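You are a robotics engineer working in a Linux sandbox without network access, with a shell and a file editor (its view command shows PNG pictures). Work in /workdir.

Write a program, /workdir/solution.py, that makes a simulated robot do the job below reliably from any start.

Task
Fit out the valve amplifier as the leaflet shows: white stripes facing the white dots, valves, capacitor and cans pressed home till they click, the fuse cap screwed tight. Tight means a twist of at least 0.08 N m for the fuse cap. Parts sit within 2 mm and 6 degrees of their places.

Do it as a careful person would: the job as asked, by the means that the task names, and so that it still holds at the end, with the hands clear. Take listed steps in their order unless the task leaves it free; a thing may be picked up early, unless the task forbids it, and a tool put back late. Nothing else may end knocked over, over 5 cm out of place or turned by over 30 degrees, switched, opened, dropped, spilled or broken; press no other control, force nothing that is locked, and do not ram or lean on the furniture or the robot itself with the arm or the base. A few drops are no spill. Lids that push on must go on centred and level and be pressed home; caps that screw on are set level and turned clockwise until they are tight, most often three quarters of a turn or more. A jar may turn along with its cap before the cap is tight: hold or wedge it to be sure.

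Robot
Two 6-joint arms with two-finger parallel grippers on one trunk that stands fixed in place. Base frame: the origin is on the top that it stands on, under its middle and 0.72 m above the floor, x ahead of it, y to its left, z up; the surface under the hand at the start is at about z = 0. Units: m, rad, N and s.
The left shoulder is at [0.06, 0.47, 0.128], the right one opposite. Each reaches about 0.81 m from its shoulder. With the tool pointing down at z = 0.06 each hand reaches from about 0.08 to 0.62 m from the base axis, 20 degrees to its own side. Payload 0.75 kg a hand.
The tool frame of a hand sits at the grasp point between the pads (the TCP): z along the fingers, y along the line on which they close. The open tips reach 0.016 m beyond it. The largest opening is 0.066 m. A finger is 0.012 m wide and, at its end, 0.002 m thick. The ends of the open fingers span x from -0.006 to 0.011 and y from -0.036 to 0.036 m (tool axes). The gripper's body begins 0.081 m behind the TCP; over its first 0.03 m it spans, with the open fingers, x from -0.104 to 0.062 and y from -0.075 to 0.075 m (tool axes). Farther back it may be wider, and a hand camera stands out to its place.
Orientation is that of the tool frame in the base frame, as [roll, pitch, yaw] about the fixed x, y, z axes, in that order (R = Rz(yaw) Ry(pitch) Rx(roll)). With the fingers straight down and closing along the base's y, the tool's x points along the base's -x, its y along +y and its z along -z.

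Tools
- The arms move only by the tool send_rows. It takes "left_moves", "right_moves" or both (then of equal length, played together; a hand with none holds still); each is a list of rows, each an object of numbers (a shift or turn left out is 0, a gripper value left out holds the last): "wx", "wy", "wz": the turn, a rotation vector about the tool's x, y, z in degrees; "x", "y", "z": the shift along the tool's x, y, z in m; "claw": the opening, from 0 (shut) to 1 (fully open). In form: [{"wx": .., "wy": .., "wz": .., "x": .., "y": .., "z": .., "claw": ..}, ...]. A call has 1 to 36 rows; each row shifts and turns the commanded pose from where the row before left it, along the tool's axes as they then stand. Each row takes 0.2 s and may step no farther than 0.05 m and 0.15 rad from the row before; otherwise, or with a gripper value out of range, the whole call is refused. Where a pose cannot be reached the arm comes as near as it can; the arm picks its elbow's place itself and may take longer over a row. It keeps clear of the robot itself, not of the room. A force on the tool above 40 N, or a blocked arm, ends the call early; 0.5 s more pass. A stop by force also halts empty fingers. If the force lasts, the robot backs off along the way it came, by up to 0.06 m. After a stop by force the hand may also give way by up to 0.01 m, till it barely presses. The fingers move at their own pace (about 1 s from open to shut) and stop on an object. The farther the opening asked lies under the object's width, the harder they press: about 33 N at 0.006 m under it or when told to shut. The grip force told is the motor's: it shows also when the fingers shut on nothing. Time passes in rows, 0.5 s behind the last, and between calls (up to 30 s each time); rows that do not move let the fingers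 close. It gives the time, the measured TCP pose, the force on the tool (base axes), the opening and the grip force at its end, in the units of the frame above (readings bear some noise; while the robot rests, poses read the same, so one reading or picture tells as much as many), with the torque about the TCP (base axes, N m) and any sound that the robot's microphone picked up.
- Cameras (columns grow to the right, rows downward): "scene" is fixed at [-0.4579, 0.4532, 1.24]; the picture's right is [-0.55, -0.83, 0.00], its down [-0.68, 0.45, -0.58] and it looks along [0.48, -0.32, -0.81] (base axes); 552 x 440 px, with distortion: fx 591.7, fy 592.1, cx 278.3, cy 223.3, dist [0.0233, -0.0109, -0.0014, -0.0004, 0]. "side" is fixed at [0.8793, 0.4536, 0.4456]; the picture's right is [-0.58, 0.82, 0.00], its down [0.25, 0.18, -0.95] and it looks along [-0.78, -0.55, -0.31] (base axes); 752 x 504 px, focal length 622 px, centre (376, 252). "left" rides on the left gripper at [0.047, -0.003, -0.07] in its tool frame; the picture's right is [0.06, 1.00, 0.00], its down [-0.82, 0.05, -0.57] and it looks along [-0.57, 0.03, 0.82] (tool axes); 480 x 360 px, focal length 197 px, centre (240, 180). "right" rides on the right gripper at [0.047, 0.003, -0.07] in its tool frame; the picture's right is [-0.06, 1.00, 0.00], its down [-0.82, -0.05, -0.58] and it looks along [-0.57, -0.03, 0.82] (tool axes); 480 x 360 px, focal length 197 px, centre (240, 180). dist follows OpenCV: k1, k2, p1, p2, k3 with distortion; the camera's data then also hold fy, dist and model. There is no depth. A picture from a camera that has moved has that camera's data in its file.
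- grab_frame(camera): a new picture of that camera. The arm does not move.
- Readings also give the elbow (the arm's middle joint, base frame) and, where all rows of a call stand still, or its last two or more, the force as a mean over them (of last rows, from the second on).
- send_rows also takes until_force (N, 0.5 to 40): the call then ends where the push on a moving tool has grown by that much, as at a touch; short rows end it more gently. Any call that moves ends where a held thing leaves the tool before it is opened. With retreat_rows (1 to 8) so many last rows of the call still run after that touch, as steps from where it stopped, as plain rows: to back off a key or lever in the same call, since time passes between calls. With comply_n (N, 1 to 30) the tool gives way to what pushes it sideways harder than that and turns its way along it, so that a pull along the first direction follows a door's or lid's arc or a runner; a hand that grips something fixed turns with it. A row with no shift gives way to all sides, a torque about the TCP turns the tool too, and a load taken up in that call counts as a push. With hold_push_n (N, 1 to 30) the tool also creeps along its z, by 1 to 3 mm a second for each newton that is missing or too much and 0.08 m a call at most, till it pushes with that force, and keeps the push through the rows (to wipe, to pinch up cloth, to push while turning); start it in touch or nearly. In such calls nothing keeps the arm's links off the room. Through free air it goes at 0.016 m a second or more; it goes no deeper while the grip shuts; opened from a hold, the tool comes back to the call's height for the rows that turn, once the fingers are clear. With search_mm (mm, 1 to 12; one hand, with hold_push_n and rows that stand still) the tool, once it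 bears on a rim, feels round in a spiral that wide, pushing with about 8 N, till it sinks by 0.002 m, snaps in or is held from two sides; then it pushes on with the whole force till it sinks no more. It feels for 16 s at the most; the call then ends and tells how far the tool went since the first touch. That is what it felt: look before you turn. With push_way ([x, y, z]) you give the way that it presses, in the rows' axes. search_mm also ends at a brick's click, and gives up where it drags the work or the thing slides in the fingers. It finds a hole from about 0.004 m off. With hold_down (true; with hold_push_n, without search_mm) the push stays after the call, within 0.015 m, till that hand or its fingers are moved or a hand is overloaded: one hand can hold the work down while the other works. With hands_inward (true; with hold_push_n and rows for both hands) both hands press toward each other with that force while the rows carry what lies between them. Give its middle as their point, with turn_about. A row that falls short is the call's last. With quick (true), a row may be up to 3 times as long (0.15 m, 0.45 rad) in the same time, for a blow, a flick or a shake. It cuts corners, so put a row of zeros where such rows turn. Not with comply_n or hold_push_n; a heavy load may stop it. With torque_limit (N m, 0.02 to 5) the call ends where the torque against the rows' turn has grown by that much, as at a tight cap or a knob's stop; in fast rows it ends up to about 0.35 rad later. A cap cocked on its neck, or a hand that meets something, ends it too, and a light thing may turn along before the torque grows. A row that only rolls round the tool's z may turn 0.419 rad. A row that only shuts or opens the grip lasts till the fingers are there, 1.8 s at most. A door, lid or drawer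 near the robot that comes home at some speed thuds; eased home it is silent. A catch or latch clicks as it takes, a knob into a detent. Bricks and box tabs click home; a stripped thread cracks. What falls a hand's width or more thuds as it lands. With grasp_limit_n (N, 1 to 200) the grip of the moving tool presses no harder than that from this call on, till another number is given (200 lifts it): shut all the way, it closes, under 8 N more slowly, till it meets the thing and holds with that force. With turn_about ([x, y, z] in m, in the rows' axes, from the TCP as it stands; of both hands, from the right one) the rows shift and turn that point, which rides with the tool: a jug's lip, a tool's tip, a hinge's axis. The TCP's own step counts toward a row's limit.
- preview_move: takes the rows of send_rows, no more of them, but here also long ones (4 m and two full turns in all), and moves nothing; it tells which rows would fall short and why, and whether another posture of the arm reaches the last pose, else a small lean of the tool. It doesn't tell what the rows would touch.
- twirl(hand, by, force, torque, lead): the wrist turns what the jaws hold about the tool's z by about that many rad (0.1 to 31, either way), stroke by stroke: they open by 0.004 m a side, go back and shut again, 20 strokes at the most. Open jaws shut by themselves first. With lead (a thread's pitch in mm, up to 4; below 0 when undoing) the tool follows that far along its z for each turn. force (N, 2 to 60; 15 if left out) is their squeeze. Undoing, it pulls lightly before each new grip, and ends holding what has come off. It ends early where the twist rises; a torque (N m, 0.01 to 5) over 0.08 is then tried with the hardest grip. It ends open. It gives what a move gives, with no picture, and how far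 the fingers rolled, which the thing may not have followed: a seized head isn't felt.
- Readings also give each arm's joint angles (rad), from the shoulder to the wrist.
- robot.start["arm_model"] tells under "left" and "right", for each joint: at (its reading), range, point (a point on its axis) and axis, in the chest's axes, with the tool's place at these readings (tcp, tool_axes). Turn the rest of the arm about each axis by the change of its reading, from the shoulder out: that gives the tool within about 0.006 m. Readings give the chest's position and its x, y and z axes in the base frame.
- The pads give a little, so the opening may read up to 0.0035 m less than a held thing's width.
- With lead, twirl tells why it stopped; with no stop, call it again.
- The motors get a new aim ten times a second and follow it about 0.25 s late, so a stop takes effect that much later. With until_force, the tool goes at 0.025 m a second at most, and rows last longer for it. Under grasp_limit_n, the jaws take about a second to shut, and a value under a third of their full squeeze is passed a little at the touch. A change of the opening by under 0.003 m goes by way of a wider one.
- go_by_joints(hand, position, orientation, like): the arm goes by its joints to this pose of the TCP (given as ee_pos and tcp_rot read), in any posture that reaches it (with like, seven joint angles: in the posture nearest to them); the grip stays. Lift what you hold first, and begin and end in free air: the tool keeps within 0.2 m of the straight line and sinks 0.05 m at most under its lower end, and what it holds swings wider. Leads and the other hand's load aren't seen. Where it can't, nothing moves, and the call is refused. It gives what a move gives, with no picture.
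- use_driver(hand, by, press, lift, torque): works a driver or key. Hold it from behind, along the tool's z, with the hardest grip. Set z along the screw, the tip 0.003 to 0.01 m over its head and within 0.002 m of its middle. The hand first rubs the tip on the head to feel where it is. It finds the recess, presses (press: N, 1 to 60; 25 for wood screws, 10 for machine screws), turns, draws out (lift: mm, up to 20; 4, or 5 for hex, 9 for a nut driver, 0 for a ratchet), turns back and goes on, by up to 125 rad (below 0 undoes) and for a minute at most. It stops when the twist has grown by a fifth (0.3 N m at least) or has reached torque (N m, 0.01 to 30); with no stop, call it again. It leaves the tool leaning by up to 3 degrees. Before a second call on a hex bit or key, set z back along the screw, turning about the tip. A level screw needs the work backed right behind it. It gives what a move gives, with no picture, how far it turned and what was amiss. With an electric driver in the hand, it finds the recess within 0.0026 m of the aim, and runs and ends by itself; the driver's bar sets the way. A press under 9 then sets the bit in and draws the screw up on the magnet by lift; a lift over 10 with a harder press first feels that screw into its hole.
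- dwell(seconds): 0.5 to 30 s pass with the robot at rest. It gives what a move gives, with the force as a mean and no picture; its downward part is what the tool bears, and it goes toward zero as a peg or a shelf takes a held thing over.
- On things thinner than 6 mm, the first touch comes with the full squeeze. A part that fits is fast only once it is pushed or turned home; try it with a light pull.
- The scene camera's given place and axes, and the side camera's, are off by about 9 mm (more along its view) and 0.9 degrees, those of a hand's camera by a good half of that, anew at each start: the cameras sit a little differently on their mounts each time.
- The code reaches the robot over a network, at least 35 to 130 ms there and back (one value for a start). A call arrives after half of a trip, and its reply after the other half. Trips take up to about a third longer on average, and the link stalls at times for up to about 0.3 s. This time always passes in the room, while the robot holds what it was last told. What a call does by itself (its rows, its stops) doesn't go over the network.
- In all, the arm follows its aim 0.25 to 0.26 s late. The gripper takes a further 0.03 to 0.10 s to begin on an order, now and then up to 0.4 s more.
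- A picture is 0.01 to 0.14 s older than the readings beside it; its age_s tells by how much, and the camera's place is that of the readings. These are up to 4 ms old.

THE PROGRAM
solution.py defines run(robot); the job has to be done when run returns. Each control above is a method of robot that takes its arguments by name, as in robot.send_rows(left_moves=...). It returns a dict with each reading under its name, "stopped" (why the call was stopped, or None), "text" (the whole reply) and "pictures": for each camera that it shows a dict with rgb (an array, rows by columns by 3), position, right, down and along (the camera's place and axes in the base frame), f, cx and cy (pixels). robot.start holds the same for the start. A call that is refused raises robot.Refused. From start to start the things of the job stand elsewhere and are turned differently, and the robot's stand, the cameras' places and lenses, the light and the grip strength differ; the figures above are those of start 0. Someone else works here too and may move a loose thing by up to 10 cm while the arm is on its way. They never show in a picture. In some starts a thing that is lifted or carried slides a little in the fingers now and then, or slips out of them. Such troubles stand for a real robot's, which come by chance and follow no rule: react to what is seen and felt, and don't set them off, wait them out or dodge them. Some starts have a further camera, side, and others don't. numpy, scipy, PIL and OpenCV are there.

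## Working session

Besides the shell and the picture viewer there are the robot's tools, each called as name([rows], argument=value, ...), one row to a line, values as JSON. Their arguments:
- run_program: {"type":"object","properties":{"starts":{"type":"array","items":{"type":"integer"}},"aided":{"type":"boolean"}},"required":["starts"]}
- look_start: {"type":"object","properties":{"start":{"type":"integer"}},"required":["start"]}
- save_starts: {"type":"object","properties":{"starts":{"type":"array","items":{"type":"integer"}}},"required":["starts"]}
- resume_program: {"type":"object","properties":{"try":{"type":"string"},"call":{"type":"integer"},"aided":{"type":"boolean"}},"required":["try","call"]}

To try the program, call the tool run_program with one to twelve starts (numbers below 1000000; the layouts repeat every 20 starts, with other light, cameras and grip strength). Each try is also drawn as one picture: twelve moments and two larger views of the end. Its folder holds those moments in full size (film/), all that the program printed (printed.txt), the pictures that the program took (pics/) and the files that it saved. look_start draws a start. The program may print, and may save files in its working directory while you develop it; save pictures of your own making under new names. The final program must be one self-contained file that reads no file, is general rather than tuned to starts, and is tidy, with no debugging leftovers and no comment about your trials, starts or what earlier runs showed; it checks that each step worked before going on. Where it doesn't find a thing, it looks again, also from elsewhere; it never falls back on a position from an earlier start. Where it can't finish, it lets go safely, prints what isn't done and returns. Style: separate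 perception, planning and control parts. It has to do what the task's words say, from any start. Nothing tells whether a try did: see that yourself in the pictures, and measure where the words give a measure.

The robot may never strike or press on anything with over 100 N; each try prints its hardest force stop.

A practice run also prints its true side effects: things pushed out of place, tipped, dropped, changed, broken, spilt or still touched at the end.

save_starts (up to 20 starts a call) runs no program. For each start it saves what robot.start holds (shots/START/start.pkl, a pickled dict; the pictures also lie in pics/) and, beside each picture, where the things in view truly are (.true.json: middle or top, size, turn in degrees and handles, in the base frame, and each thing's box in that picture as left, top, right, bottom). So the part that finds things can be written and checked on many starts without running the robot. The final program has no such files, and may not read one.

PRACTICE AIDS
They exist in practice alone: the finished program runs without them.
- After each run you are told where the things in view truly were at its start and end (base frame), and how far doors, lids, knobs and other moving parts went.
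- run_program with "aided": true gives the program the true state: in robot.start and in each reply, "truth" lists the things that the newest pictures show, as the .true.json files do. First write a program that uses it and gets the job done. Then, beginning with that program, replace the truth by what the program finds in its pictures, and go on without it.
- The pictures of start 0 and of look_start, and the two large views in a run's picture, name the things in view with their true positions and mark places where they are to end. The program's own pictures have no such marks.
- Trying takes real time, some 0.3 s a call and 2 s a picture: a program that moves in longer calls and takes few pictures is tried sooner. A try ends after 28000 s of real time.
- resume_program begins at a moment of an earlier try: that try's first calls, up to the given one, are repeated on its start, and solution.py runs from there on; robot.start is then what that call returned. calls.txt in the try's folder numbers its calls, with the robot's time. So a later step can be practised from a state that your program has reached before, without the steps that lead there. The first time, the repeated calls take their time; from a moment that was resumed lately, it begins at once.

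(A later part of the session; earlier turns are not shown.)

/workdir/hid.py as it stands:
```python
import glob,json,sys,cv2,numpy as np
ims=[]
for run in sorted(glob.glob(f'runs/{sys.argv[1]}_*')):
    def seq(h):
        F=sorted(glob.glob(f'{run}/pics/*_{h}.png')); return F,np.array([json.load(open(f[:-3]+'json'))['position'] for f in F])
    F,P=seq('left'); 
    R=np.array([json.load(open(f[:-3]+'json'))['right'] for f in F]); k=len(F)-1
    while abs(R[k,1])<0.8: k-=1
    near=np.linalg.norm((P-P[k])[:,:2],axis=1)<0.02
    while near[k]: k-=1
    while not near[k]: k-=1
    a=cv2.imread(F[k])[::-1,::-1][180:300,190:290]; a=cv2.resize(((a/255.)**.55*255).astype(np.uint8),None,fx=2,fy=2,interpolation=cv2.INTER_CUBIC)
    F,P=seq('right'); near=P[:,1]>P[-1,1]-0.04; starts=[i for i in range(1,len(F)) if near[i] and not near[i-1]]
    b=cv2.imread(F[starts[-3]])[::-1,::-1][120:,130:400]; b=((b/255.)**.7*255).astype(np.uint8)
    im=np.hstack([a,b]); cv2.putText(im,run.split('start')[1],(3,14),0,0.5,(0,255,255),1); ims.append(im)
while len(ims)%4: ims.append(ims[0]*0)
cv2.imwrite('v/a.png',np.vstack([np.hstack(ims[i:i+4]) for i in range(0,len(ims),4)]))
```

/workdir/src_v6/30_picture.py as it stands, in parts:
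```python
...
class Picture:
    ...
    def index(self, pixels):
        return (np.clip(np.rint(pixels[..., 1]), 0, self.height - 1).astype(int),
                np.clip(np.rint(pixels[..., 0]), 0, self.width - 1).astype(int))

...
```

resume_program(try="046_start809578", call=348, aided=true)

```text
start 809578: the program ran to its end; ended at 475 s after 5 calls; force stops 0; side effects: va fusecap is still touched; picture: runs/047_start809578/film.png
truly, at the start (base frame, m): amplifier chassis middle [0.242, 0.005, 0.058], turned -98.0 degrees; ceramic fuse middle [0.192, 0.24, 0.025], turned -90.0 degrees; rectifier valve middle [0.328, 0.32, 0.059], turned -50.0 degrees; output valve middle [0.328, 0.24, 0.056], turned -145.0 degrees; output valve middle [0.26, 0.32, 0.056], turned -65.0 degrees; smoothing capacitor middle [0.26, 0.24, 0.038], turned -90.0 degrees; fuse cap middle [0.192, 0.32, 0.022], turned -90.0 degrees; preamp valve middle [0.194, -0.236, 0.037], turned -90.0 degrees; preamp valve middle [0.26, -0.236, 0.037], turned -90.0 degrees; preamp valve middle [0.326, -0.236, 0.037], turned -90.0 degrees; screening can middle [0.194, -0.304, 0.041], turned -90.0 degrees; screening can middle [0.26, -0.304, 0.041], turned -90.0 degrees; screening can middle [0.326, -0.304, 0.041], turned -90.0 degrees; small valve board middle [0.26, -0.27, 0.009], turned -90.0 degrees; large valve board middle [0.26, 0.28, 0.012], turned -90.0 degrees; amplifier leaflet middle [0.509, -0.394, 0.133], turned -96.0 degrees
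truly, at the end (base frame, m): amplifier chassis middle [0.242, 0.005, 0.058], turned -98.0 degrees; ceramic fuse middle [0.222, 0.135, 0.072], turned -98.0 degrees; rectifier valve middle [0.289, 0.055, 0.106], turned -98.0 degrees; output valve middle [0.282, -0.001, 0.103], turned -98.0 degrees; output valve middle [0.274, -0.056, 0.103], turned -99.0 degrees; smoothing capacitor middle [0.214, 0.073, 0.085], turned -98.0 degrees; fuse cap middle [0.222, 0.135, 0.08], turned -77.0 degrees; preamp valve middle [0.194, -0.236, 0.037], turned -90.0 degrees; preamp valve middle [0.26, -0.236, 0.037], turned -90.0 degrees; preamp valve middle [0.326, -0.236, 0.037], turned -90.0 degrees; screening can middle [0.194, -0.304, 0.041], turned -90.0 degrees; screening can middle [0.26, -0.304, 0.041], turned -90.0 degrees; screening can middle [0.326, -0.304, 0.041], turned -90.0 degrees; large valve board middle [0.258, 0.282, 0.012], turned -89.0 degrees; small valve board middle [0.26, -0.27, 0.009], turned -90.0 degrees; amplifier leaflet middle [0.509, -0.394, 0.133], turned -96.0 degrees
[0.09, 0.04, -0.02] [([0.222, 0.135, 0.08], -74.0, 0)]
0 0.2 -1.972 0.0233 None [([0.222, 0.135, 0.08], -76.0, 0)]
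1 0.31 -2.027 0.0235 None [([0.222, 0.135, 0.08], -77.0, 0)]
```

```bash
cd /workdir; cat > solution.py <<'E'
import numpy as np
def run(robot):
    def cap():
        r=robot.grab_frame(camera='left'); return [t['yaw'] for t in r['truth'] if 'fuse cap' in t['name']]
    def step(a):
        r=robot.send_rows(left_moves=[{'wz':a},{},{}]); t=[r['left_torque'][2]]+[robot.dwell(seconds=0.5)['left_torque'][2] for _ in range(3)]
        print('%+.1f T %.3f tool %.1f cap'%(a,np.mean(t),np.degrees(r['left_tcp_rot'][2])),cap(),r.get('heard') or ''); return np.mean(t)
    step(0)
    for k in range(16):
        if step(0.5)>0.24: break
    for k in range(18): step(-1)
E
```

```text
(no output)
```

resume_program(try="046_start809578", call=348, aided=true)

```text
start 809578: the program ran to its end; ended at 628 s after 165 calls; force stops 0; side effects: va fusecap is still touched; picture: runs/048_start809578/film.png
truly, at the start (base frame, m): amplifier chassis middle [0.242, 0.005, 0.058], turned -98.0 degrees; ceramic fuse middle [0.192, 0.24, 0.025], turned -90.0 degrees; rectifier valve middle [0.328, 0.32, 0.059], turned -50.0 degrees; output valve middle [0.328, 0.24, 0.056], turned -145.0 degrees; output valve middle [0.26, 0.32, 0.056], turned -65.0 degrees; smoothing capacitor middle [0.26, 0.24, 0.038], turned -90.0 degrees; fuse cap middle [0.192, 0.32, 0.022], turned -90.0 degrees; preamp valve middle [0.194, -0.236, 0.037], turned -90.0 degrees; preamp valve middle [0.26, -0.236, 0.037], turned -90.0 degrees; preamp valve middle [0.326, -0.236, 0.037], turned -90.0 degrees; screening can middle [0.194, -0.304, 0.041], turned -90.0 degrees; screening can middle [0.26, -0.304, 0.041], turned -90.0 degrees; screening can middle [0.326, -0.304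, 0.041], turned -90.0 degrees; small valve board middle [0.26, -0.27, 0.009], turned -90.0 degrees; large valve board middle [0.26, 0.28, 0.012], turned -90.0 degrees; amplifier leaflet middle [0.509, -0.394, 0.133], turned -96.0 degrees
truly, at the end (base frame, m): amplifier chassis middle [0.242, 0.005, 0.058], turned -98.0 degrees; rectifier valve middle [0.289, 0.055, 0.106], turned -98.0 degrees; output valve middle [0.282, -0.001, 0.103], turned -98.0 degrees; output valve middle [0.274, -0.056, 0.103], turned -99.0 degrees; smoothing capacitor middle [0.214, 0.073, 0.085], turned -98.0 degrees; fuse cap middle [0.222, 0.135, 0.08], turned -70.0 degrees; preamp valve middle [0.194, -0.236, 0.037], turned -90.0 degrees; preamp valve middle [0.26, -0.236, 0.037], turned -90.0 degrees; preamp valve middle [0.326, -0.236, 0.037], turned -90.0 degrees; screening can middle [0.194, -0.304, 0.041], turned -90.0 degrees; screening can middle [0.26, -0.304, 0.041], turned -90.0 degrees; screening can middle [0.326, -0.304, 0.041], turned -90.0 degrees; large valve board middle [0.258, 0.282, 0.012], turned -89.0 degrees; small valve board middle [0.26, -0.27, 0.009], turned -90.0 degrees; amplifier leaflet middle [0.509, -0.394, 0.133], turned -96.0 degrees
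+0.0 T -0.018 tool -110.4 cap [-74.0] 
+0.5 T 0.040 tool -110.5 cap [-74.0] 
+0.5 T 0.107 tool -110.5 cap [-74.0] 
+0.5 T 0.165 tool -110.8 cap [-74.0] 
+0.5 T 0.152 tool -111.2 cap [-75.0] 
+0.5 T 0.148 tool -111.5 cap [-75.0] 
+0.5 T 0.167 tool -112.1 cap [-75.0] 
+0.5 T 0.155 tool -112.4 cap [-76.0] 
+0.5 T 0.170 tool -113.2 cap [-77.0] 
+0.5 T 0.162 tool -113.5 cap [-77.0] 
+0.5 T 0.190 tool -113.6 cap [-77.0] 
+0.5 T 0.230 tool -113.7 cap [-77.0] 
+0.5 T 0.235 tool -114.7 cap [-77.0] 
+0.5 T 0.203 tool -115.0 cap [-77.0] 
+0.5 T 0.263 tool -115.1 cap [-77.0] 
-1.0 T 0.158 tool -115.2 cap [-77.0] 
-1.0 T 0.050 tool -115.2 cap [-77.0] 
-1.0 T -0.055 tool -115.1 cap [-77.0] 
-1.0 T -0.100 tool -114.4 cap [-76.0] 
-1.0 T -0.135 tool -113.7 cap [-76.0] 
-1.0 T -0.092 tool -112.3 cap [-75.0] 
-1.0 T -0.128 tool -111.6 cap [-75.0] 
-1.0 T -0.087 tool -110.6 cap [-75.0] 
-1.0 T -0.088 tool -109.2 cap [-75.0] 
-1.0 T -0.088 tool -108.4 cap [-75.0] 
-1.0 T -0.112 tool -107.4 cap [-74.0] 
-1.0 T -0.083 tool -106.6 cap [-74.0] 
-1.0 T -0.168 tool -105.9 cap [-74.0] 
-1.0 T -0.138 tool -104.6 cap [-73.0] 
-1.0 T -0.160 tool -103.5 cap [-72.0] 
-1.0 T -0.155 tool -102.5 cap [-71.0] 
-1.0 T -0.180 tool -101.8 cap [-71.0] 
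-1.0 T -0.153 tool -100.7 cap [-70.0]
```

```bash
cd /workdir; cat > solution.py <<'E'
import numpy as np
def run(robot):
    def cap():
        r=robot.grab_frame(camera='left'); return [int(t['yaw']) for t in r['truth'] if 'fuse cap' in t['name'] or 'chassis' in t['name'] and t['yaw']!=-98]
    def step(a,look=True):
        r=robot.send_rows(left_moves=[{'wz':a},{},{},{},{},{}]); t=r['left_torque'][2]
        print('%.2f@%.1f%s%s'%(t,np.degrees(r['left_tcp_rot'][2]),cap() if look else '',r.get('heard') or ''),end=' '); return t,r.get('heard')
    robot.send_rows(left_moves=[{'wz':-5}]*6+[{}])
    for k in range(8): step(3)
    for k in range(30):
        t,h=step(1.5)
        if t>0.8 or h: break
    print('\nopen'); robot.send_rows(left_moves=[{'claw':0.55}]); print(cap())
    robot.send_rows(left_moves=[{'wz':-8}]*7+[{}])
    for k in range(14): step(4,False)
E
```

```text
(no output)
```

resume_program(try="046_start809578", call=348, aided=true)

```text
start 809578: the program ran to its end; ended at 577 s after 94 calls; force stops 0; side effects: none; picture: runs/049_start809578/film.png
truly, at the start (base frame, m): amplifier chassis middle [0.242, 0.005, 0.058], turned -98.0 degrees; ceramic fuse middle [0.192, 0.24, 0.025], turned -90.0 degrees; rectifier valve middle [0.328, 0.32, 0.059], turned -50.0 degrees; output valve middle [0.328, 0.24, 0.056], turned -145.0 degrees; output valve middle [0.26, 0.32, 0.056], turned -65.0 degrees; smoothing capacitor middle [0.26, 0.24, 0.038], turned -90.0 degrees; fuse cap middle [0.192, 0.32, 0.022], turned -90.0 degrees; preamp valve middle [0.194, -0.236, 0.037], turned -90.0 degrees; preamp valve middle [0.26, -0.236, 0.037], turned -90.0 degrees; preamp valve middle [0.326, -0.236, 0.037], turned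 -90.0 degrees; screening can middle [0.194, -0.304, 0.041], turned -90.0 degrees; screening can middle [0.26, -0.304, 0.041], turned -90.0 degrees; screening can middle [0.326, -0.304, 0.041], turned -90.0 degrees; small valve board middle [0.26, -0.27, 0.009], turned -90.0 degrees; large valve board middle [0.26, 0.28, 0.012], turned -90.0 degrees; amplifier leaflet middle [0.509, -0.394, 0.133], turned -96.0 degrees
truly, at the end (base frame, m): amplifier chassis middle [0.242, 0.005, 0.058], turned -98.0 degrees; rectifier valve middle [0.289, 0.055, 0.106], turned -98.0 degrees; output valve middle [0.282, -0.001, 0.103], turned -98.0 degrees; output valve middle [0.274, -0.056, 0.103], turned -99.0 degrees; smoothing capacitor middle [0.214, 0.073, 0.085], turned -98.0 degrees; fuse cap middle [0.222, 0.135, 0.08], turned -77.0 degrees; preamp valve middle [0.194, -0.236, 0.037], turned -90.0 degrees; preamp valve middle [0.26, -0.236, 0.037], turned -90.0 degrees; preamp valve middle [0.326, -0.236, 0.037], turned -90.0 degrees; screening can middle [0.194, -0.304, 0.041], turned -90.0 degrees; screening can middle [0.26, -0.304, 0.041], turned -90.0 degrees; screening can middle [0.326, -0.304, 0.041], turned -90.0 degrees; large valve board middle [0.258, 0.282, 0.012], turned -89.0 degrees; small valve board middle [0.26, -0.27, 0.009], turned -90.0 degrees; amplifier leaflet middle [0.509, -0.394, 0.133], turned -96.0 degrees
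-0.02@-83.3[-48] 0.04@-85.6[-51] 0.09@-88.8[-54] 0.05@-92.2[-58] 0.07@-94.8[-61] 0.09@-97.4[-64] 0.10@-100.7[-67] 0.16@-103.1[-69] 0.17@-104.6[-71] 0.19@-106.1[-72] 0.14@-107.2[-73] 0.19@-109.0[-75] 0.13@-110.4[-77] 0.27@-111.3[-77] 0.36@-112.7[-77] 0.31@-114.0[-77] 0.31@-115.6[-77] 0.32@-117.2[-77] 0.28@-118.8[-77] 0.28@-120.5[-77] 0.24@-122.0[-77] 0.18@-124.1[-77] 0.18@-125.3[-77] 0.18@-126.9[-77] 0.17@-128.2[-77] 0.22@-130.3[-77] 0.23@-131.1[-77] 0.25@-132.1[-77] 0.31@-133.5[-77] 0.30@-135.0[-77] 0.30@-136.6[-77] 0.31@-138.0[-77] 0.29@-139.5[-77] 0.28@-141.0[-77] 0.21@-142.7[-77] 0.25@-144.5[-77] 0.22@-146.1[-77] 0.23@-147.7[-77] 
open
[-77]
0.05@-97.0 0.01@-101.2 -0.01@-105.2 0.04@-109.1 -0.01@-113.5 0.03@-117.0 -0.06@-121.3 0.01@-124.8 0.03@-128.9 0.02@-133.3 0.02@-137.2 0.00@-141.0 0.03@-145.0 0.00@-149.0
```

```bash
cd /workdir; cp final_v6.py solution.py; cmp solution.py runs/046_start809578/solution.py && echo same
```

```text
same
```

run_program(starts=[875704,886725,897746,908767,919788,930809,941830,952851,963862,974875,985897,996900])

```text
start 875704: the program ran to its end; ended at 795 s after 629 calls; force stops 0; side effects: none; picture: runs/050_start875704/film.png
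truly, at the start (base frame, m): amplifier chassis middle [0.241, -0.053, 0.058], turned -101.0 degrees; ceramic fuse middle [0.246, 0.207, 0.025], turned -95.0 degrees; rectifier valve middle [0.388, 0.274, 0.059], turned -55.0 degrees; output valve middle [0.381, 0.194, 0.056], turned -150.0 degrees; output valve middle [0.321, 0.28, 0.056], turned -70.0 degrees; smoothing capacitor middle [0.313, 0.201, 0.038], turned -95.0 degrees; fuse cap middle [0.253, 0.286, 0.022], turned -95.0 degrees; preamp valve middle [0.252, -0.284, 0.037], turned -91.0 degrees; preamp valve middle [0.318, -0.285, 0.037], turned -91.0 degrees; preamp valve middle [0.384, -0.286, 0.037], turned -91.0 degrees; screening can middle [0.251, -0.352, 0.041], turned -91.0 degrees; screening can middle [0.317, -0.353, 0.041], turned -91.0 degrees; screening can middle [0.383, -0.354, 0.041], turned -91.0 degrees; large valve board middle [0.317, 0.24, 0.012], turned -95.0 degrees; small valve board middle [0.318, -0.319, 0.009], turned -91.0 degrees; amplifier leaflet middle [0.569, -0.421, 0.133], turned -95.0 degrees
truly, at the end (base frame, m): amplifier chassis middle [0.241, -0.053, 0.058], turned -101.0 degrees; ceramic fuse middle [0.228, 0.078, 0.072], turned -101.0 degrees; rectifier valve middle [0.291, -0.006, 0.106], turned -102.0 degrees; output valve middle [0.28, -0.061, 0.103], turned -101.0 degrees; output valve middle [0.269, -0.116, 0.103], turned -101.0 degrees; smoothing capacitor middle [0.217, 0.017, 0.086], turned -109.0 degrees; fuse cap middle [0.228, 0.078, 0.08], turned -98.0 degrees; preamp valve middle [0.203, -0.046, 0.086], turned -91.0 degrees; preamp valve middle [0.193, -0.101, 0.086], turned -101.0 degrees; preamp valve middle [0.182, -0.156, 0.086], turned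 -101.0 degrees; screening can middle [0.203, -0.046, 0.088], turned -101.0 degrees; screening can middle [0.193, -0.101, 0.088], turned -101.0 degrees; screening can middle [0.182, -0.156, 0.088], turned -101.0 degrees; small valve board middle [0.316, -0.321, 0.009], turned -90.0 degrees; large valve board middle [0.315, 0.242, 0.012], turned -95.0 degrees; amplifier leaflet middle [0.569, -0.421, 0.133], turned -95.0 degrees
The amplifier is fitted out.

start 886725: the program ran to its end; ended at 753 s after 609 calls; force stops 0; side effects: none; picture: runs/050_start886725/film.png
truly, at the start (base frame, m): amplifier chassis middle [0.238, -0.092, 0.058], turned -92.0 degrees; ceramic fuse middle [0.192, 0.14, 0.025], turned -90.0 degrees; rectifier valve middle [0.328, 0.22, 0.059], turned -50.0 degrees; output valve middle [0.328, 0.14, 0.056], turned -145.0 degrees; output valve middle [0.26, 0.22, 0.056], turned -65.0 degrees; smoothing capacitor middle [0.26, 0.14, 0.038], turned -90.0 degrees; fuse cap middle [0.192, 0.22, 0.022], turned -90.0 degrees; preamp valve middle [0.21, -0.343, 0.037], turned -100.0 degrees; preamp valve middle [0.275, -0.354, 0.037], turned -100.0 degrees; preamp valve middle [0.34, -0.365, 0.037], turned -100.0 degrees; screening can middle [0.199, -0.41, 0.041], turned -100.0 degrees; screening can middle [0.264, -0.421, 0.041], turned -100.0 degrees; screening can middle [0.329, -0.432, 0.041], turned -100.0 degrees; amplifier leaflet middle [0.519, -0.45, 0.133], turned -87.0 degrees; large valve board middle [0.26, 0.18, 0.012], turned -90.0 degrees; small valve board middle [0.27, -0.387, 0.009], turned -100.0 degrees
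truly, at the end (base frame, m): amplifier chassis middle [0.238, -0.092, 0.058], turned -92.0 degrees; rectifier valve middle [0.279, -0.037, 0.106], turned -91.0 degrees; output valve middle [0.278, -0.093, 0.103], turned -92.0 degrees; output valve middle [0.276, -0.149, 0.103], turned -92.0 degrees; smoothing capacitor middle [0.202, -0.027, 0.085], turned -93.0 degrees; fuse cap middle [0.203, 0.035, 0.08], turned -75.0 degrees; preamp valve middle [0.2, -0.091, 0.086], turned -73.0 degrees; preamp valve middle [0.198, -0.147, 0.086], turned -91.0 degrees; preamp valve middle [0.197, -0.203, 0.086], turned -91.0 degrees; screening can middle [0.2, -0.091, 0.088], turned -92.0 degrees; screening can middle [0.198, -0.147, 0.088], turned -91.0 degrees; screening can middle [0.197, -0.203, 0.088], turned -91.0 degrees; small valve board middle [0.266, -0.39, 0.009], turned -99.0 degrees; large valve board middle [0.258, 0.183, 0.012], turned -90.0 degrees; amplifier leaflet middle [0.519, -0.45, 0.133], turned -87.0 degrees; tall diffuser block middle [0.316, 0.536, -0.123], turned -86.0 degrees
truly, parts that move: brown carton back top flap turns from 90 (shut) to 0 (open) degrees: 0 at the start, 0 to 0 on the way, 0 at the end
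The amplifier is fitted out.

start 897746: the program ran to its end; ended at 700 s after 553 calls; force stops 0; side effects: none; picture: runs/050_start897746/film.png
truly, at the start (base frame, m): amplifier chassis middle [0.256, 0.002, 0.058], turned -81.0 degrees; ceramic fuse middle [0.181, 0.242, 0.025], turned -87.0 degrees; rectifier valve middle [0.312, 0.329, 0.059], turned -47.0 degrees; output valve middle [0.317, 0.249, 0.056], turned -142.0 degrees; output valve middle [0.244, 0.325, 0.056], turned -62.0 degrees; smoothing capacitor middle [0.249, 0.246, 0.038], turned -87.0 degrees; fuse cap middle [0.176, 0.322, 0.022], turned -87.0 degrees; preamp valve middle [0.194, -0.236, 0.037], turned -90.0 degrees; preamp valve middle [0.26, -0.236, 0.037], turned -90.0 degrees; preamp valve middle [0.326, -0.236, 0.037], turned -90.0 degrees; screening can middle [0.194, -0.304, 0.041], turned -90.0 degrees; screening can middle [0.26, -0.304, 0.041], turned -90.0 degrees; screening can middle [0.326, -0.304, 0.041], turned -90.0 degrees; small valve board middle [0.26, -0.27, 0.009], turned -90.0 degrees; large valve board middle [0.247, 0.285, 0.012], turned -87.0 degrees; amplifier leaflet middle [0.487, -0.461, 0.133], turned -88.0 degrees
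truly, at the end (base frame, m): amplifier chassis middle [0.256, 0.002, 0.058], turned -81.0 degrees; ceramic fuse middle [0.199, 0.12, 0.072], turned -82.0 degrees; rectifier valve middle [0.287, 0.063, 0.106], turned -82.0 degrees; output valve middle [0.295, 0.008, 0.103], turned -81.0 degrees; output valve middle [0.304, -0.048, 0.103], turned -82.0 degrees; smoothing capacitor middle [0.209, 0.059, 0.085], turned -82.0 degrees; fuse cap middle [0.199, 0.121, 0.08], turned -80.0 degrees; preamp valve middle [0.218, -0.004, 0.086], turned -81.0 degrees; preamp valve middle [0.226, -0.059, 0.086], turned -82.0 degrees; preamp valve middle [0.235, -0.115, 0.086], turned -81.0 degrees; screening can middle [0.218, -0.004, 0.088], turned -82.0 degrees; screening can middle [0.226, -0.059, 0.088], turned -82.0 degrees; screening can middle [0.235, -0.115, 0.088], turned -81.0 degrees; large valve board middle [0.244, 0.288, 0.012], turned -86.0 degrees; small valve board middle [0.257, -0.273, 0.009], turned -89.0 degrees; amplifier leaflet middle [0.487, -0.461, 0.133], turned -88.0 degrees
The amplifier is fitted out.

start 908767: the program ran to its end; ended at 695 s after 555 calls; force stops 0; side effects: none; picture: runs/050_start908767/film.png
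truly, at the start (base frame, m): amplifier chassis middle [0.176, -0.003, 0.058], turned -82.0 degrees; ceramic fuse middle [0.193, 0.242, 0.025], turned -92.0 degrees; rectifier valve middle [0.333, 0.316, 0.059], turned -52.0 degrees; output valve middle [0.329, 0.236, 0.056], turned -147.0 degrees; output valve middle [0.265, 0.319, 0.056], turned -67.0 degrees; smoothing capacitor middle [0.261, 0.239, 0.038], turned -92.0 degrees; fuse cap middle [0.197, 0.322, 0.022], turned -92.0 degrees; preamp valve middle [0.205, -0.24, 0.037], turned -91.0 degrees; preamp valve middle [0.271, -0.241, 0.037], turned -91.0 degrees; preamp valve middle [0.337, -0.243, 0.037], turned -91.0 degrees; screening can middle [0.203, -0.308, 0.041], turned -91.0 degrees; screening can middle [0.269, -0.309, 0.041], turned -91.0 degrees; screening can middle [0.335, -0.31, 0.041], turned -91.0 degrees; large valve board middle [0.263, 0.279, 0.012], turned -92.0 degrees; small valve board middle [0.27, -0.275, 0.009], turned -91.0 degrees
truly, at the end (base frame, m): amplifier chassis middle [0.176, -0.003, 0.058], turned -82.0 degrees; ceramic fuse middle [0.121, 0.116, 0.072], turned -82.0 degrees; rectifier valve middle [0.208, 0.058, 0.106], turned -82.0 degrees; output valve middle [0.216, 0.002, 0.103], turned -82.0 degrees; output valve middle [0.224, -0.053, 0.103], turned -82.0 degrees; smoothing capacitor middle [0.13, 0.055, 0.085], turned -82.0 degrees; fuse cap middle [0.121, 0.116, 0.08], turned -82.0 degrees; preamp valve middle [0.139, -0.009, 0.086], turned -82.0 degrees; preamp valve middle [0.146, -0.064, 0.086], turned -82.0 degrees; preamp valve middle [0.154, -0.12, 0.086], turned -81.0 degrees; screening can middle [0.139, -0.009, 0.088], turned -83.0 degrees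; screening can middle [0.146, -0.064, 0.088], turned -82.0 degrees; screening can middle [0.154, -0.12, 0.088], turned -82.0 degrees; large valve board middle [0.259, 0.281, 0.012], turned -91.0 degrees; small valve board middle [0.266, -0.279, 0.009], turned -90.0 degrees; amplifier leaflet middle [0.53, -0.437, 0.133], turned -89.0 degrees
The amplifier is fitted out.

start 919788: the program ran to its end; ended at 706 s after 561 calls; force stops 0; side effects: none; picture: runs/050_start919788/film.png
truly, at the start (base frame, m): amplifier chassis middle [0.193, 0.007, 0.058], turned -100.0 degrees; rectifier valve middle [0.33, 0.325, 0.059], turned -55.0 degrees; output valve middle [0.323, 0.245, 0.056], turned -150.0 degrees; output valve middle [0.262, 0.33, 0.056], turned -70.0 degrees; smoothing capacitor middle [0.256, 0.251, 0.038], turned -95.0 degrees; fuse cap middle [0.194, 0.336, 0.022], turned -95.0 degrees; preamp valve middle [0.194, -0.236, 0.037], turned -90.0 degrees; preamp valve middle [0.26, -0.236, 0.037], turned -90.0 degrees; preamp valve middle [0.326, -0.236, 0.037], turned -90.0 degrees; screening can middle [0.194, -0.304, 0.041], turned -90.0 degrees; screening can middle [0.26, -0.304, 0.041], turned -90.0 degrees; screening can middle [0.326, -0.304, 0.041], turned -90.0 degrees; large valve board middle [0.259, 0.29, 0.012], turned -95.0 degrees; small valve board middle [0.26, -0.27, 0.009], turned -90.0 degrees; amplifier leaflet middle [0.483, -0.453, 0.133], turned -89.0 degrees; head cover middle [0.515, -0.04, -0.118], turned -90.0 degrees
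truly, at the end (base frame, m): amplifier chassis middle [0.193, 0.007, 0.058], turned -100.0 degrees; rectifier valve middle [0.242, 0.056, 0.106], turned -100.0 degrees; output valve middle [0.232, 0.0, 0.103], turned -100.0 degrees; output valve middle [0.223, -0.055, 0.103], turned -100.0 degrees; smoothing capacitor middle [0.166, 0.077, 0.085], turned -100.0 degrees; fuse cap middle [0.177, 0.138, 0.08], turned -98.0 degrees; preamp valve middle [0.155, 0.014, 0.086], turned -100.0 degrees; preamp valve middle [0.146, -0.042, 0.086], turned -100.0 degrees; preamp valve middle [0.136, -0.097, 0.086], turned -99.0 degrees; screening can middle [0.155, 0.014, 0.088], turned -105.0 degrees; screening can middle [0.146, -0.042, 0.088], turned -100.0 degrees; screening can middle [0.136, -0.097, 0.088], turned -99.0 degrees; large valve board middle [0.256, 0.293, 0.012], turned -94.0 degrees; small valve board middle [0.258, -0.273, 0.009], turned -89.0 degrees; amplifier leaflet middle [0.483, -0.453, 0.133], turned -89.0 degrees
The amplifier is fitted out.

start 930809: the program ran to its end; ended at 703 s after 575 calls; force stops 0; side effects: none; picture: runs/050_start930809/film.png
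truly, at the start (base frame, m): amplifier chassis middle [0.19, -0.046, 0.058], turned -85.0 degrees; ceramic fuse middle [0.192, 0.19, 0.025], turned -90.0 degrees; rectifier valve middle [0.328, 0.27, 0.059], turned -50.0 degrees; output valve middle [0.328, 0.19, 0.056], turned -145.0 degrees; output valve middle [0.26, 0.27, 0.056], turned -65.0 degrees; smoothing capacitor middle [0.26, 0.19, 0.038], turned -90.0 degrees; fuse cap middle [0.192, 0.27, 0.022], turned -90.0 degrees; preamp valve middle [0.212, -0.298, 0.037], turned -92.0 degrees; preamp valve middle [0.278, -0.3, 0.037], turned -92.0 degrees; preamp valve middle [0.344, -0.302, 0.037], turned -92.0 degrees; screening can middle [0.21, -0.366, 0.041], turned -92.0 degrees; screening can middle [0.276, -0.368, 0.041], turned -92.0 degrees; screening can middle [0.342, -0.37, 0.041], turned -92.0 degrees; large valve board middle [0.26, 0.23, 0.012], turned -90.0 degrees; small valve board middle [0.277, -0.334, 0.009], turned -92.0 degrees; amplifier leaflet middle [0.514, -0.428, 0.133], turned -92.0 degrees
truly, at the end (base frame, m): amplifier chassis middle [0.19, -0.046, 0.058], turned -85.0 degrees; ceramic fuse middle [0.14, 0.076, 0.072], turned -84.0 degrees; rectifier valve middle [0.225, 0.014, 0.106], turned -85.0 degrees; output valve middle [0.23, -0.042, 0.103], turned -85.0 degrees; output valve middle [0.235, -0.098, 0.103], turned -85.0 degrees; smoothing capacitor middle [0.146, 0.015, 0.086], turned -85.0 degrees; fuse cap middle [0.141, 0.076, 0.08], turned -81.0 degrees; preamp valve middle [0.152, -0.049, 0.086], turned -85.0 degrees; preamp valve middle [0.157, -0.105, 0.086], turned -68.0 degrees; preamp valve middle [0.162, -0.161, 0.086], turned -85.0 degrees; screening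 can middle [0.152, -0.049, 0.088], turned -94.0 degrees; screening can middle [0.157, -0.105, 0.088], turned -84.0 degrees; screening can middle [0.162, -0.161, 0.088], turned -85.0 degrees; small valve board middle [0.273, -0.337, 0.009], turned -91.0 degrees; large valve board middle [0.257, 0.233, 0.012], turned -89.0 degrees; amplifier leaflet middle [0.514, -0.428, 0.133], turned -92.0 degrees
The amplifier is fitted out.

start 941830: the program ran to its end; ended at 769 s after 633 calls; force stops 0; side effects: none; picture: runs/050_start941830/film.png
truly, at the start (base frame, m): amplifier chassis middle [0.234, -0.059, 0.058], turned -95.0 degrees; ceramic fuse middle [0.179, 0.222, 0.025], turned -106.0 degrees; rectifier valve middle [0.332, 0.261, 0.059], turned -66.0 degrees; output valve middle [0.31, 0.184, 0.056], turned -161.0 degrees; output valve middle [0.267, 0.28, 0.056], turned -81.0 degrees; smoothing capacitor middle [0.245, 0.203, 0.038], turned -106.0 degrees; fuse cap middle [0.202, 0.299, 0.022], turned -106.0 degrees; preamp valve middle [0.194, -0.286, 0.037], turned -90.0 degrees; preamp valve middle [0.26, -0.286, 0.037], turned -90.0 degrees; preamp valve middle [0.326, -0.286, 0.037], turned -90.0 degrees; screening can middle [0.194, -0.354, 0.041], turned -90.0 degrees; screening can middle [0.26, -0.354, 0.041], turned -90.0 degrees; screening can middle [0.326, -0.354, 0.041], turned -90.0 degrees; large valve board middle [0.256, 0.241, 0.012], turned -106.0 degrees; small valve board middle [0.26, -0.32, 0.009], turned -90.0 degrees; amplifier leaflet middle [0.501, -0.387, 0.133], turned -92.0 degrees
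truly, at the end (base frame, m): amplifier chassis middle [0.234, -0.06, 0.058], turned -95.0 degrees; ceramic fuse middle [0.208, 0.069, 0.072], turned -95.0 degrees; rectifier valve middle [0.279, -0.008, 0.106], turned -95.0 degrees; output valve middle [0.274, -0.063, 0.103], turned -95.0 degrees; output valve middle [0.269, -0.119, 0.103], turned -95.0 degrees; smoothing capacitor middle [0.202, 0.008, 0.085], turned -95.0 degrees; fuse cap middle [0.208, 0.069, 0.08], turned -93.0 degrees; preamp valve middle [0.196, -0.056, 0.086], turned -95.0 degrees; preamp valve middle [0.191, -0.112, 0.086], turned -95.0 degrees; screening can middle [0.196, -0.056, 0.088], turned -96.0 degrees; screening can middle [0.191, -0.112, 0.088], turned -95.0 degrees; screening can middle [0.186, -0.167, 0.088], turned -95.0 degrees; small valve board middle [0.258, -0.322, 0.009], turned -89.0 degrees; large valve board middle [0.254, 0.244, 0.012], turned -106.0 degrees; amplifier leaflet middle [0.501, -0.387, 0.133], turned -92.0 degrees
The amplifier is fitted out.

start 952851: the program ran to its end; ended at 698 s after 561 calls; force stops 0; side effects: none; picture: runs/050_start952851/film.png
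truly, at the start (base frame, m): amplifier chassis middle [0.256, -0.002, 0.058], turned -85.0 degrees; ceramic fuse middle [0.189, 0.254, 0.025], turned -94.0 degrees; rectifier valve middle [0.331, 0.324, 0.059], turned -54.0 degrees; output valve middle [0.325, 0.244, 0.056], turned -149.0 degrees; output valve middle [0.263, 0.329, 0.056], turned -69.0 degrees; smoothing capacitor middle [0.257, 0.249, 0.038], turned -94.0 degrees; fuse cap middle [0.195, 0.334, 0.022], turned -94.0 degrees; preamp valve middle [0.204, -0.244, 0.037], turned -99.0 degrees; preamp valve middle [0.269, -0.255, 0.037], turned -99.0 degrees; preamp valve middle [0.334, -0.266, 0.037], turned -99.0 degrees; screening can middle [0.193, -0.311, 0.041], turned -99.0 degrees; screening can middle [0.258, -0.322, 0.041], turned -99.0 degrees; screening can middle [0.323, -0.333, 0.041], turned -99.0 degrees; small valve board middle [0.263, -0.288, 0.009], turned -99.0 degrees; large valve board middle [0.26, 0.289, 0.012], turned -94.0 degrees; amplifier leaflet middle [0.499, -0.456, 0.133], turned -92.0 degrees
truly, at the end (base frame, m): amplifier chassis middle [0.256, -0.002, 0.058], turned -85.0 degrees; ceramic fuse middle [0.207, 0.12, 0.072], turned -85.0 degrees; rectifier valve middle [0.291, 0.058, 0.106], turned -85.0 degrees; output valve middle [0.296, 0.002, 0.103], turned -85.0 degrees; output valve middle [0.301, -0.054, 0.103], turned -85.0 degrees; smoothing capacitor middle [0.213, 0.059, 0.086], turned -85.0 degrees; fuse cap middle [0.207, 0.12, 0.08], turned -85.0 degrees; preamp valve middle [0.218, -0.005, 0.086], turned -85.0 degrees; preamp valve middle [0.223, -0.061, 0.086], turned -85.0 degrees; preamp valve middle [0.228, -0.117, 0.086], turned -84.0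 degrees; screening can middle [0.218, -0.005, 0.088], turned -85.0 degrees; screening can middle [0.223, -0.061, 0.088], turned -84.0 degrees; screening can middle [0.228, -0.117, 0.088], turned -84.0 degrees; small valve board middle [0.26, -0.291, 0.009], turned -98.0 degrees; large valve board middle [0.259, 0.291, 0.012], turned -94.0 degrees; amplifier leaflet middle [0.499, -0.456, 0.133], turned -92.0 degrees
The amplifier is fitted out.

start 963862: the program ran to its end; ended at 760 s after 629 calls; force stops 0; side effects: none; picture: runs/050_start963862/film.png
truly, at the start (base frame, m): amplifier chassis middle [0.242, -0.094, 0.058], turned -96.0 degrees; ceramic fuse middle [0.183, 0.137, 0.025], turned -90.0 degrees; rectifier valve middle [0.32, 0.216, 0.059], turned -50.0 degrees; output valve middle [0.319, 0.136, 0.056], turned -145.0 degrees; output valve middle [0.252, 0.216, 0.056], turned -65.0 degrees; smoothing capacitor middle [0.251, 0.136, 0.038], turned -90.0 degrees; fuse cap middle [0.184, 0.217, 0.022], turned -90.0 degrees; preamp valve middle [0.196, -0.343, 0.037], turned -86.0 degrees; preamp valve middle [0.261, -0.338, 0.037], turned -86.0 degrees; preamp valve middle [0.327, -0.333, 0.037], turned -86.0 degrees; screening can middle [0.201, -0.411, 0.041], turned -86.0 degrees; screening can middle [0.266, -0.406, 0.041], turned -86.0 degrees; screening can middle [0.332, -0.401, 0.041], turned -86.0 degrees; amplifier leaflet middle [0.509, -0.442, 0.133], turned -85.0 degrees; large valve board middle [0.251, 0.176, 0.012], turned -90.0 degrees; small valve board middle [0.264, -0.372, 0.009], turned -86.0 degrees
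truly, at the end (base frame, m): amplifier chassis middle [0.242, -0.094, 0.058], turned -96.0 degrees; ceramic fuse middle [0.218, 0.035, 0.072], turned -96.0 degrees; rectifier valve middle [0.288, -0.042, 0.106], turned -96.0 degrees; output valve middle [0.281, -0.098, 0.103], turned -96.0 degrees; output valve middle [0.275, -0.154, 0.103], turned -96.0 degrees; smoothing capacitor middle [0.211, -0.026, 0.085], turned -96.0 degrees; fuse cap middle [0.218, 0.036, 0.08], turned -96.0 degrees; preamp valve middle [0.204, -0.089, 0.086], turned -96.0 degrees; preamp valve middle [0.198, -0.145, 0.086], turned -96.0 degrees; preamp valve middle [0.192, -0.201, 0.086], turned -96.0 degrees; screening can middle [0.204, -0.089, 0.088], turned -96.0 degrees; screening can middle [0.198, -0.145, 0.088], turned -96.0 degrees; screening can middle [0.192, -0.201, 0.088], turned -96.0 degrees; small valve board middle [0.261, -0.374, 0.009], turned -85.0 degrees; large valve board middle [0.249, 0.179, 0.012], turned -90.0 degrees; amplifier leaflet middle [0.509, -0.442, 0.133], turned -85.0 degrees
The amplifier is fitted out.

start 974875: the program ran to its end; ended at 780 s after 640 calls; force stops 0; side effects: none; picture: runs/050_start974875/film.png
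truly, at the start (base frame, m): amplifier chassis middle [0.227, -0.082, 0.058], turned -89.0 degrees; ceramic fuse middle [0.187, 0.15, 0.025], turned -90.0 degrees; rectifier valve middle [0.323, 0.229, 0.059], turned -50.0 degrees; output valve middle [0.323, 0.149, 0.056], turned -145.0 degrees; output valve middle [0.255, 0.229, 0.056], turned -65.0 degrees; smoothing capacitor middle [0.255, 0.149, 0.038], turned -90.0 degrees; fuse cap middle [0.187, 0.23, 0.022], turned -90.0 degrees; preamp valve middle [0.212, -0.331, 0.037], turned -109.0 degrees; preamp valve middle [0.275, -0.352, 0.037], turned -109.0 degrees; preamp valve middle [0.337, -0.373, 0.037], turned -109.0 degrees; screening can middle [0.191, -0.396, 0.041], turned -109.0 degrees; screening can middle [0.253, -0.417, 0.041], turned -109.0 degrees; screening can middle [0.316, -0.438, 0.041], turned -109.0 degrees; large valve board middle [0.255, 0.189, 0.012], turned -90.0 degrees; small valve board middle [0.264, -0.384, 0.009], turned -109.0 degrees; amplifier leaflet middle [0.53, -0.445, 0.133], turned -92.0 degrees
truly, at the end (base frame, m): amplifier chassis middle [0.227, -0.082, 0.058], turned -89.0 degrees; ceramic fuse middle [0.187, 0.043, 0.072], turned -89.0 degrees; rectifier valve middle [0.266, -0.025, 0.106], turned -89.0 degrees; output valve middle [0.267, -0.081, 0.103], turned -89.0 degrees; output valve middle [0.268, -0.137, 0.103], turned -89.0 degrees; smoothing capacitor middle [0.188, -0.018, 0.085], turned -82.0 degrees; fuse cap middle [0.187, 0.044, 0.08], turned -89.0 degrees; preamp valve middle [0.189, -0.082, 0.086], turned -89.0 degrees; preamp valve middle [0.19, -0.138, 0.086], turned -89.0 degrees; preamp valve middle [0.19, -0.194, 0.086], turned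 -89.0 degrees; screening can middle [0.189, -0.082, 0.088], turned -119.0 degrees; screening can middle [0.19, -0.138, 0.088], turned -89.0 degrees; screening can middle [0.19, -0.194, 0.088], turned -89.0 degrees; small valve board middle [0.26, -0.387, 0.009], turned -107.0 degrees; large valve board middle [0.254, 0.191, 0.012], turned -90.0 degrees; amplifier leaflet middle [0.53, -0.445, 0.133], turned -92.0 degrees
Setback: the capacitor doesn't sit in the fingers as it did.
The amplifier is fitted out.

start 985897: the program ran to its end; ended at 745 s after 577 calls; force stops 0; side effects: none; picture: runs/050_start985897/film.png
truly, at the start (base frame, m): amplifier chassis middle [0.17, 0.004, 0.058], turned -80.0 degrees; ceramic fuse middle [0.192, 0.24, 0.025], turned -90.0 degrees; rectifier valve middle [0.328, 0.32, 0.059], turned -50.0 degrees; output valve middle [0.328, 0.24, 0.056], turned -145.0 degrees; output valve middle [0.26, 0.32, 0.056], turned -65.0 degrees; smoothing capacitor middle [0.26, 0.24, 0.038], turned -90.0 degrees; fuse cap middle [0.192, 0.32, 0.022], turned -90.0 degrees; preamp valve middle [0.202, -0.241, 0.037], turned -88.0 degrees; preamp valve middle [0.267, -0.238, 0.037], turned -88.0 degrees; preamp valve middle [0.333, -0.236, 0.037], turned -88.0 degrees; screening can middle [0.204, -0.309, 0.041], turned -88.0 degrees; screening can middle [0.27, -0.306, 0.041], turned -88.0 degrees; screening can middle [0.336, -0.304, 0.041], turned -88.0 degrees; small valve board middle [0.269, -0.272, 0.009], turned -88.0 degrees; large valve board middle [0.26, 0.28, 0.012], turned -90.0 degrees; amplifier leaflet middle [0.499, -0.424, 0.133], turned -89.0 degrees
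truly, at the end (base frame, m): amplifier chassis middle [0.17, 0.004, 0.058], turned -80.0 degrees; rectifier valve middle [0.2, 0.066, 0.106], turned -81.0 degrees; output valve middle [0.21, 0.011, 0.103], turned -80.0 degrees; output valve middle [0.219, -0.044, 0.103], turned -80.0 degrees; smoothing capacitor middle [0.122, 0.061, 0.086], turned -80.0 degrees; fuse cap middle [0.112, 0.122, 0.08], turned -77.0 degrees; preamp valve middle [0.133, -0.002, 0.086], turned -81.0 degrees; preamp valve middle [0.142, -0.057, 0.086], turned -80.0 degrees; preamp valve middle [0.152, -0.113, 0.086], turned -80.0 degrees; screening can middle [0.133, -0.002, 0.088], turned -80.0 degrees; screening can middle [0.142, -0.057, 0.088], turned -80.0 degrees; screening can middle [0.152, -0.113, 0.088], turned -80.0 degrees; small valve board middle [0.267, -0.274, 0.009], turned -88.0 degrees; large valve board middle [0.259, 0.281, 0.012], turned -90.0 degrees; amplifier leaflet middle [0.499, -0.424, 0.133], turned -89.0 degrees
The amplifier is fitted out.

start 996900: the program ran to its end; ended at 684 s after 543 calls; force stops 0; side effects: none; picture: runs/050_start996900/film.png
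truly, at the start (base frame, m): amplifier chassis middle [0.189, -0.002, 0.058], turned -98.0 degrees; ceramic fuse middle [0.142, 0.24, 0.025], turned -90.0 degrees; rectifier valve middle [0.278, 0.32, 0.059], turned -50.0 degrees; output valve middle [0.278, 0.24, 0.056], turned -145.0 degrees; output valve middle [0.21, 0.32, 0.056], turned -65.0 degrees; smoothing capacitor middle [0.21, 0.24, 0.038], turned -90.0 degrees; fuse cap middle [0.142, 0.32, 0.022], turned -90.0 degrees; preamp valve middle [0.147, -0.245, 0.037], turned -87.0 degrees; preamp valve middle [0.212, -0.241, 0.037], turned -87.0 degrees; preamp valve middle [0.278, -0.238, 0.037], turned -87.0 degrees; screening can middle [0.15, -0.313, 0.041], turned -87.0 degrees; screening can middle [0.216, -0.309, 0.041], turned -87.0 degrees; screening can middle [0.282, -0.306, 0.041], turned -87.0 degrees; amplifier leaflet middle [0.453, -0.352, 0.133], turned -86.0 degrees; small valve board middle [0.214, -0.275, 0.009], turned -87.0 degrees; large valve board middle [0.21, 0.28, 0.012], turned -90.0 degrees
truly, at the end (base frame, m): amplifier chassis middle [0.189, -0.002, 0.058], turned -98.0 degrees; rectifier valve middle [0.236, 0.048, 0.106], turned -98.0 degrees; output valve middle [0.228, -0.008, 0.103], turned -98.0 degrees; output valve middle [0.22, -0.063, 0.103], turned -98.0 degrees; smoothing capacitor middle [0.161, 0.067, 0.085], turned -98.0 degrees; fuse cap middle [0.169, 0.128, 0.08], turned -94.0 degrees; preamp valve middle [0.151, 0.004, 0.086], turned -98.0 degrees; preamp valve middle [0.143, -0.052, 0.086], turned -98.0 degrees; preamp valve middle [0.135, -0.107, 0.086], turned -98.0 degrees; screening can middle [0.151, 0.004, 0.088], turned -99.0 degrees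; screening can middle [0.143, -0.052, 0.088], turned -90.0 degrees; screening can middle [0.135, -0.107, 0.088], turned -97.0 degrees; large valve board middle [0.208, 0.282, 0.012], turned -89.0 degrees; small valve board middle [0.212, -0.279, 0.009], turned -86.0 degrees; amplifier leaflet middle [0.453, -0.352, 0.133], turned -86.0 degrees
The amplifier is fitted out.
```

```bash
cd /workdir; python3 hid.py 050; python3 - <<'E'
import glob,cv2,numpy as np
for run in ['runs/050_start886725','runs/050_start996900']:
    F=sorted(glob.glob(f'{run}/pics/*_left.json')); allp=sorted(f for f in glob.glob(f'{run}/pics/*.json') if '/000_' not in f)
    C=[l.split() for l in open(f'{run}/calls.txt')]; G=[i for i,c in enumerate(C) if c[-1]=='grab_frame']
    a,b=G[allp.index(F[-3])],G[allp.index(F[-1])]+10
    print(run,' '.join('%s:%s'%(C[i][0],'PIC' if i in G else round(float(C[i][1])-float(C[i-1][1]),1)) for i in range(a,b)))
def strip(run,a,b):
    out=[]
    for f in sorted(glob.glob(f'runs/{run}/pics/*_left.png'))[a:b]:
        im=cv2.imread(f)[::-1,::-1][90:,130:350].copy(); im=cv2.resize(im,None,fx=.7,fy=.7,interpolation=cv2.INTER_AREA); cv2.putText(im,f[-12:-9],(3,14),0,0.5,(0,255,255),1); out.append(im)
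    return np.hstack(out)
cv2.imwrite('v/b.png',np.vstack([strip('050_start974875',-30,-18),strip('046_start754473',6,18)]))
E
```

```text
runs/050_start886725 381:PIC 382:1.6 383:0.9 384:0.9 385:0.8 386:3.5 387:1.8 388:2.2 389:PIC 390:1.5 391:1.0 392:0.9 393:1.0 394:1.1 395:0.8 396:3.0 397:0.9 398:1.8 399:PIC 400:1.7 401:0.7 402:1.2 403:1.1 404:1.8 405:3.1 406:2.4 407:PIC 408:0.8
runs/050_start996900 315:PIC 316:1.8 317:0.8 318:4.8 319:1.0 320:2.2 321:PIC 322:1.7 323:0.8 324:3.9 325:1.0 326:2.0 327:PIC 328:1.6 329:1.0 330:1.0 331:1.0 332:0.8 333:1.0 334:1.0 335:1.8 336:3.3
```

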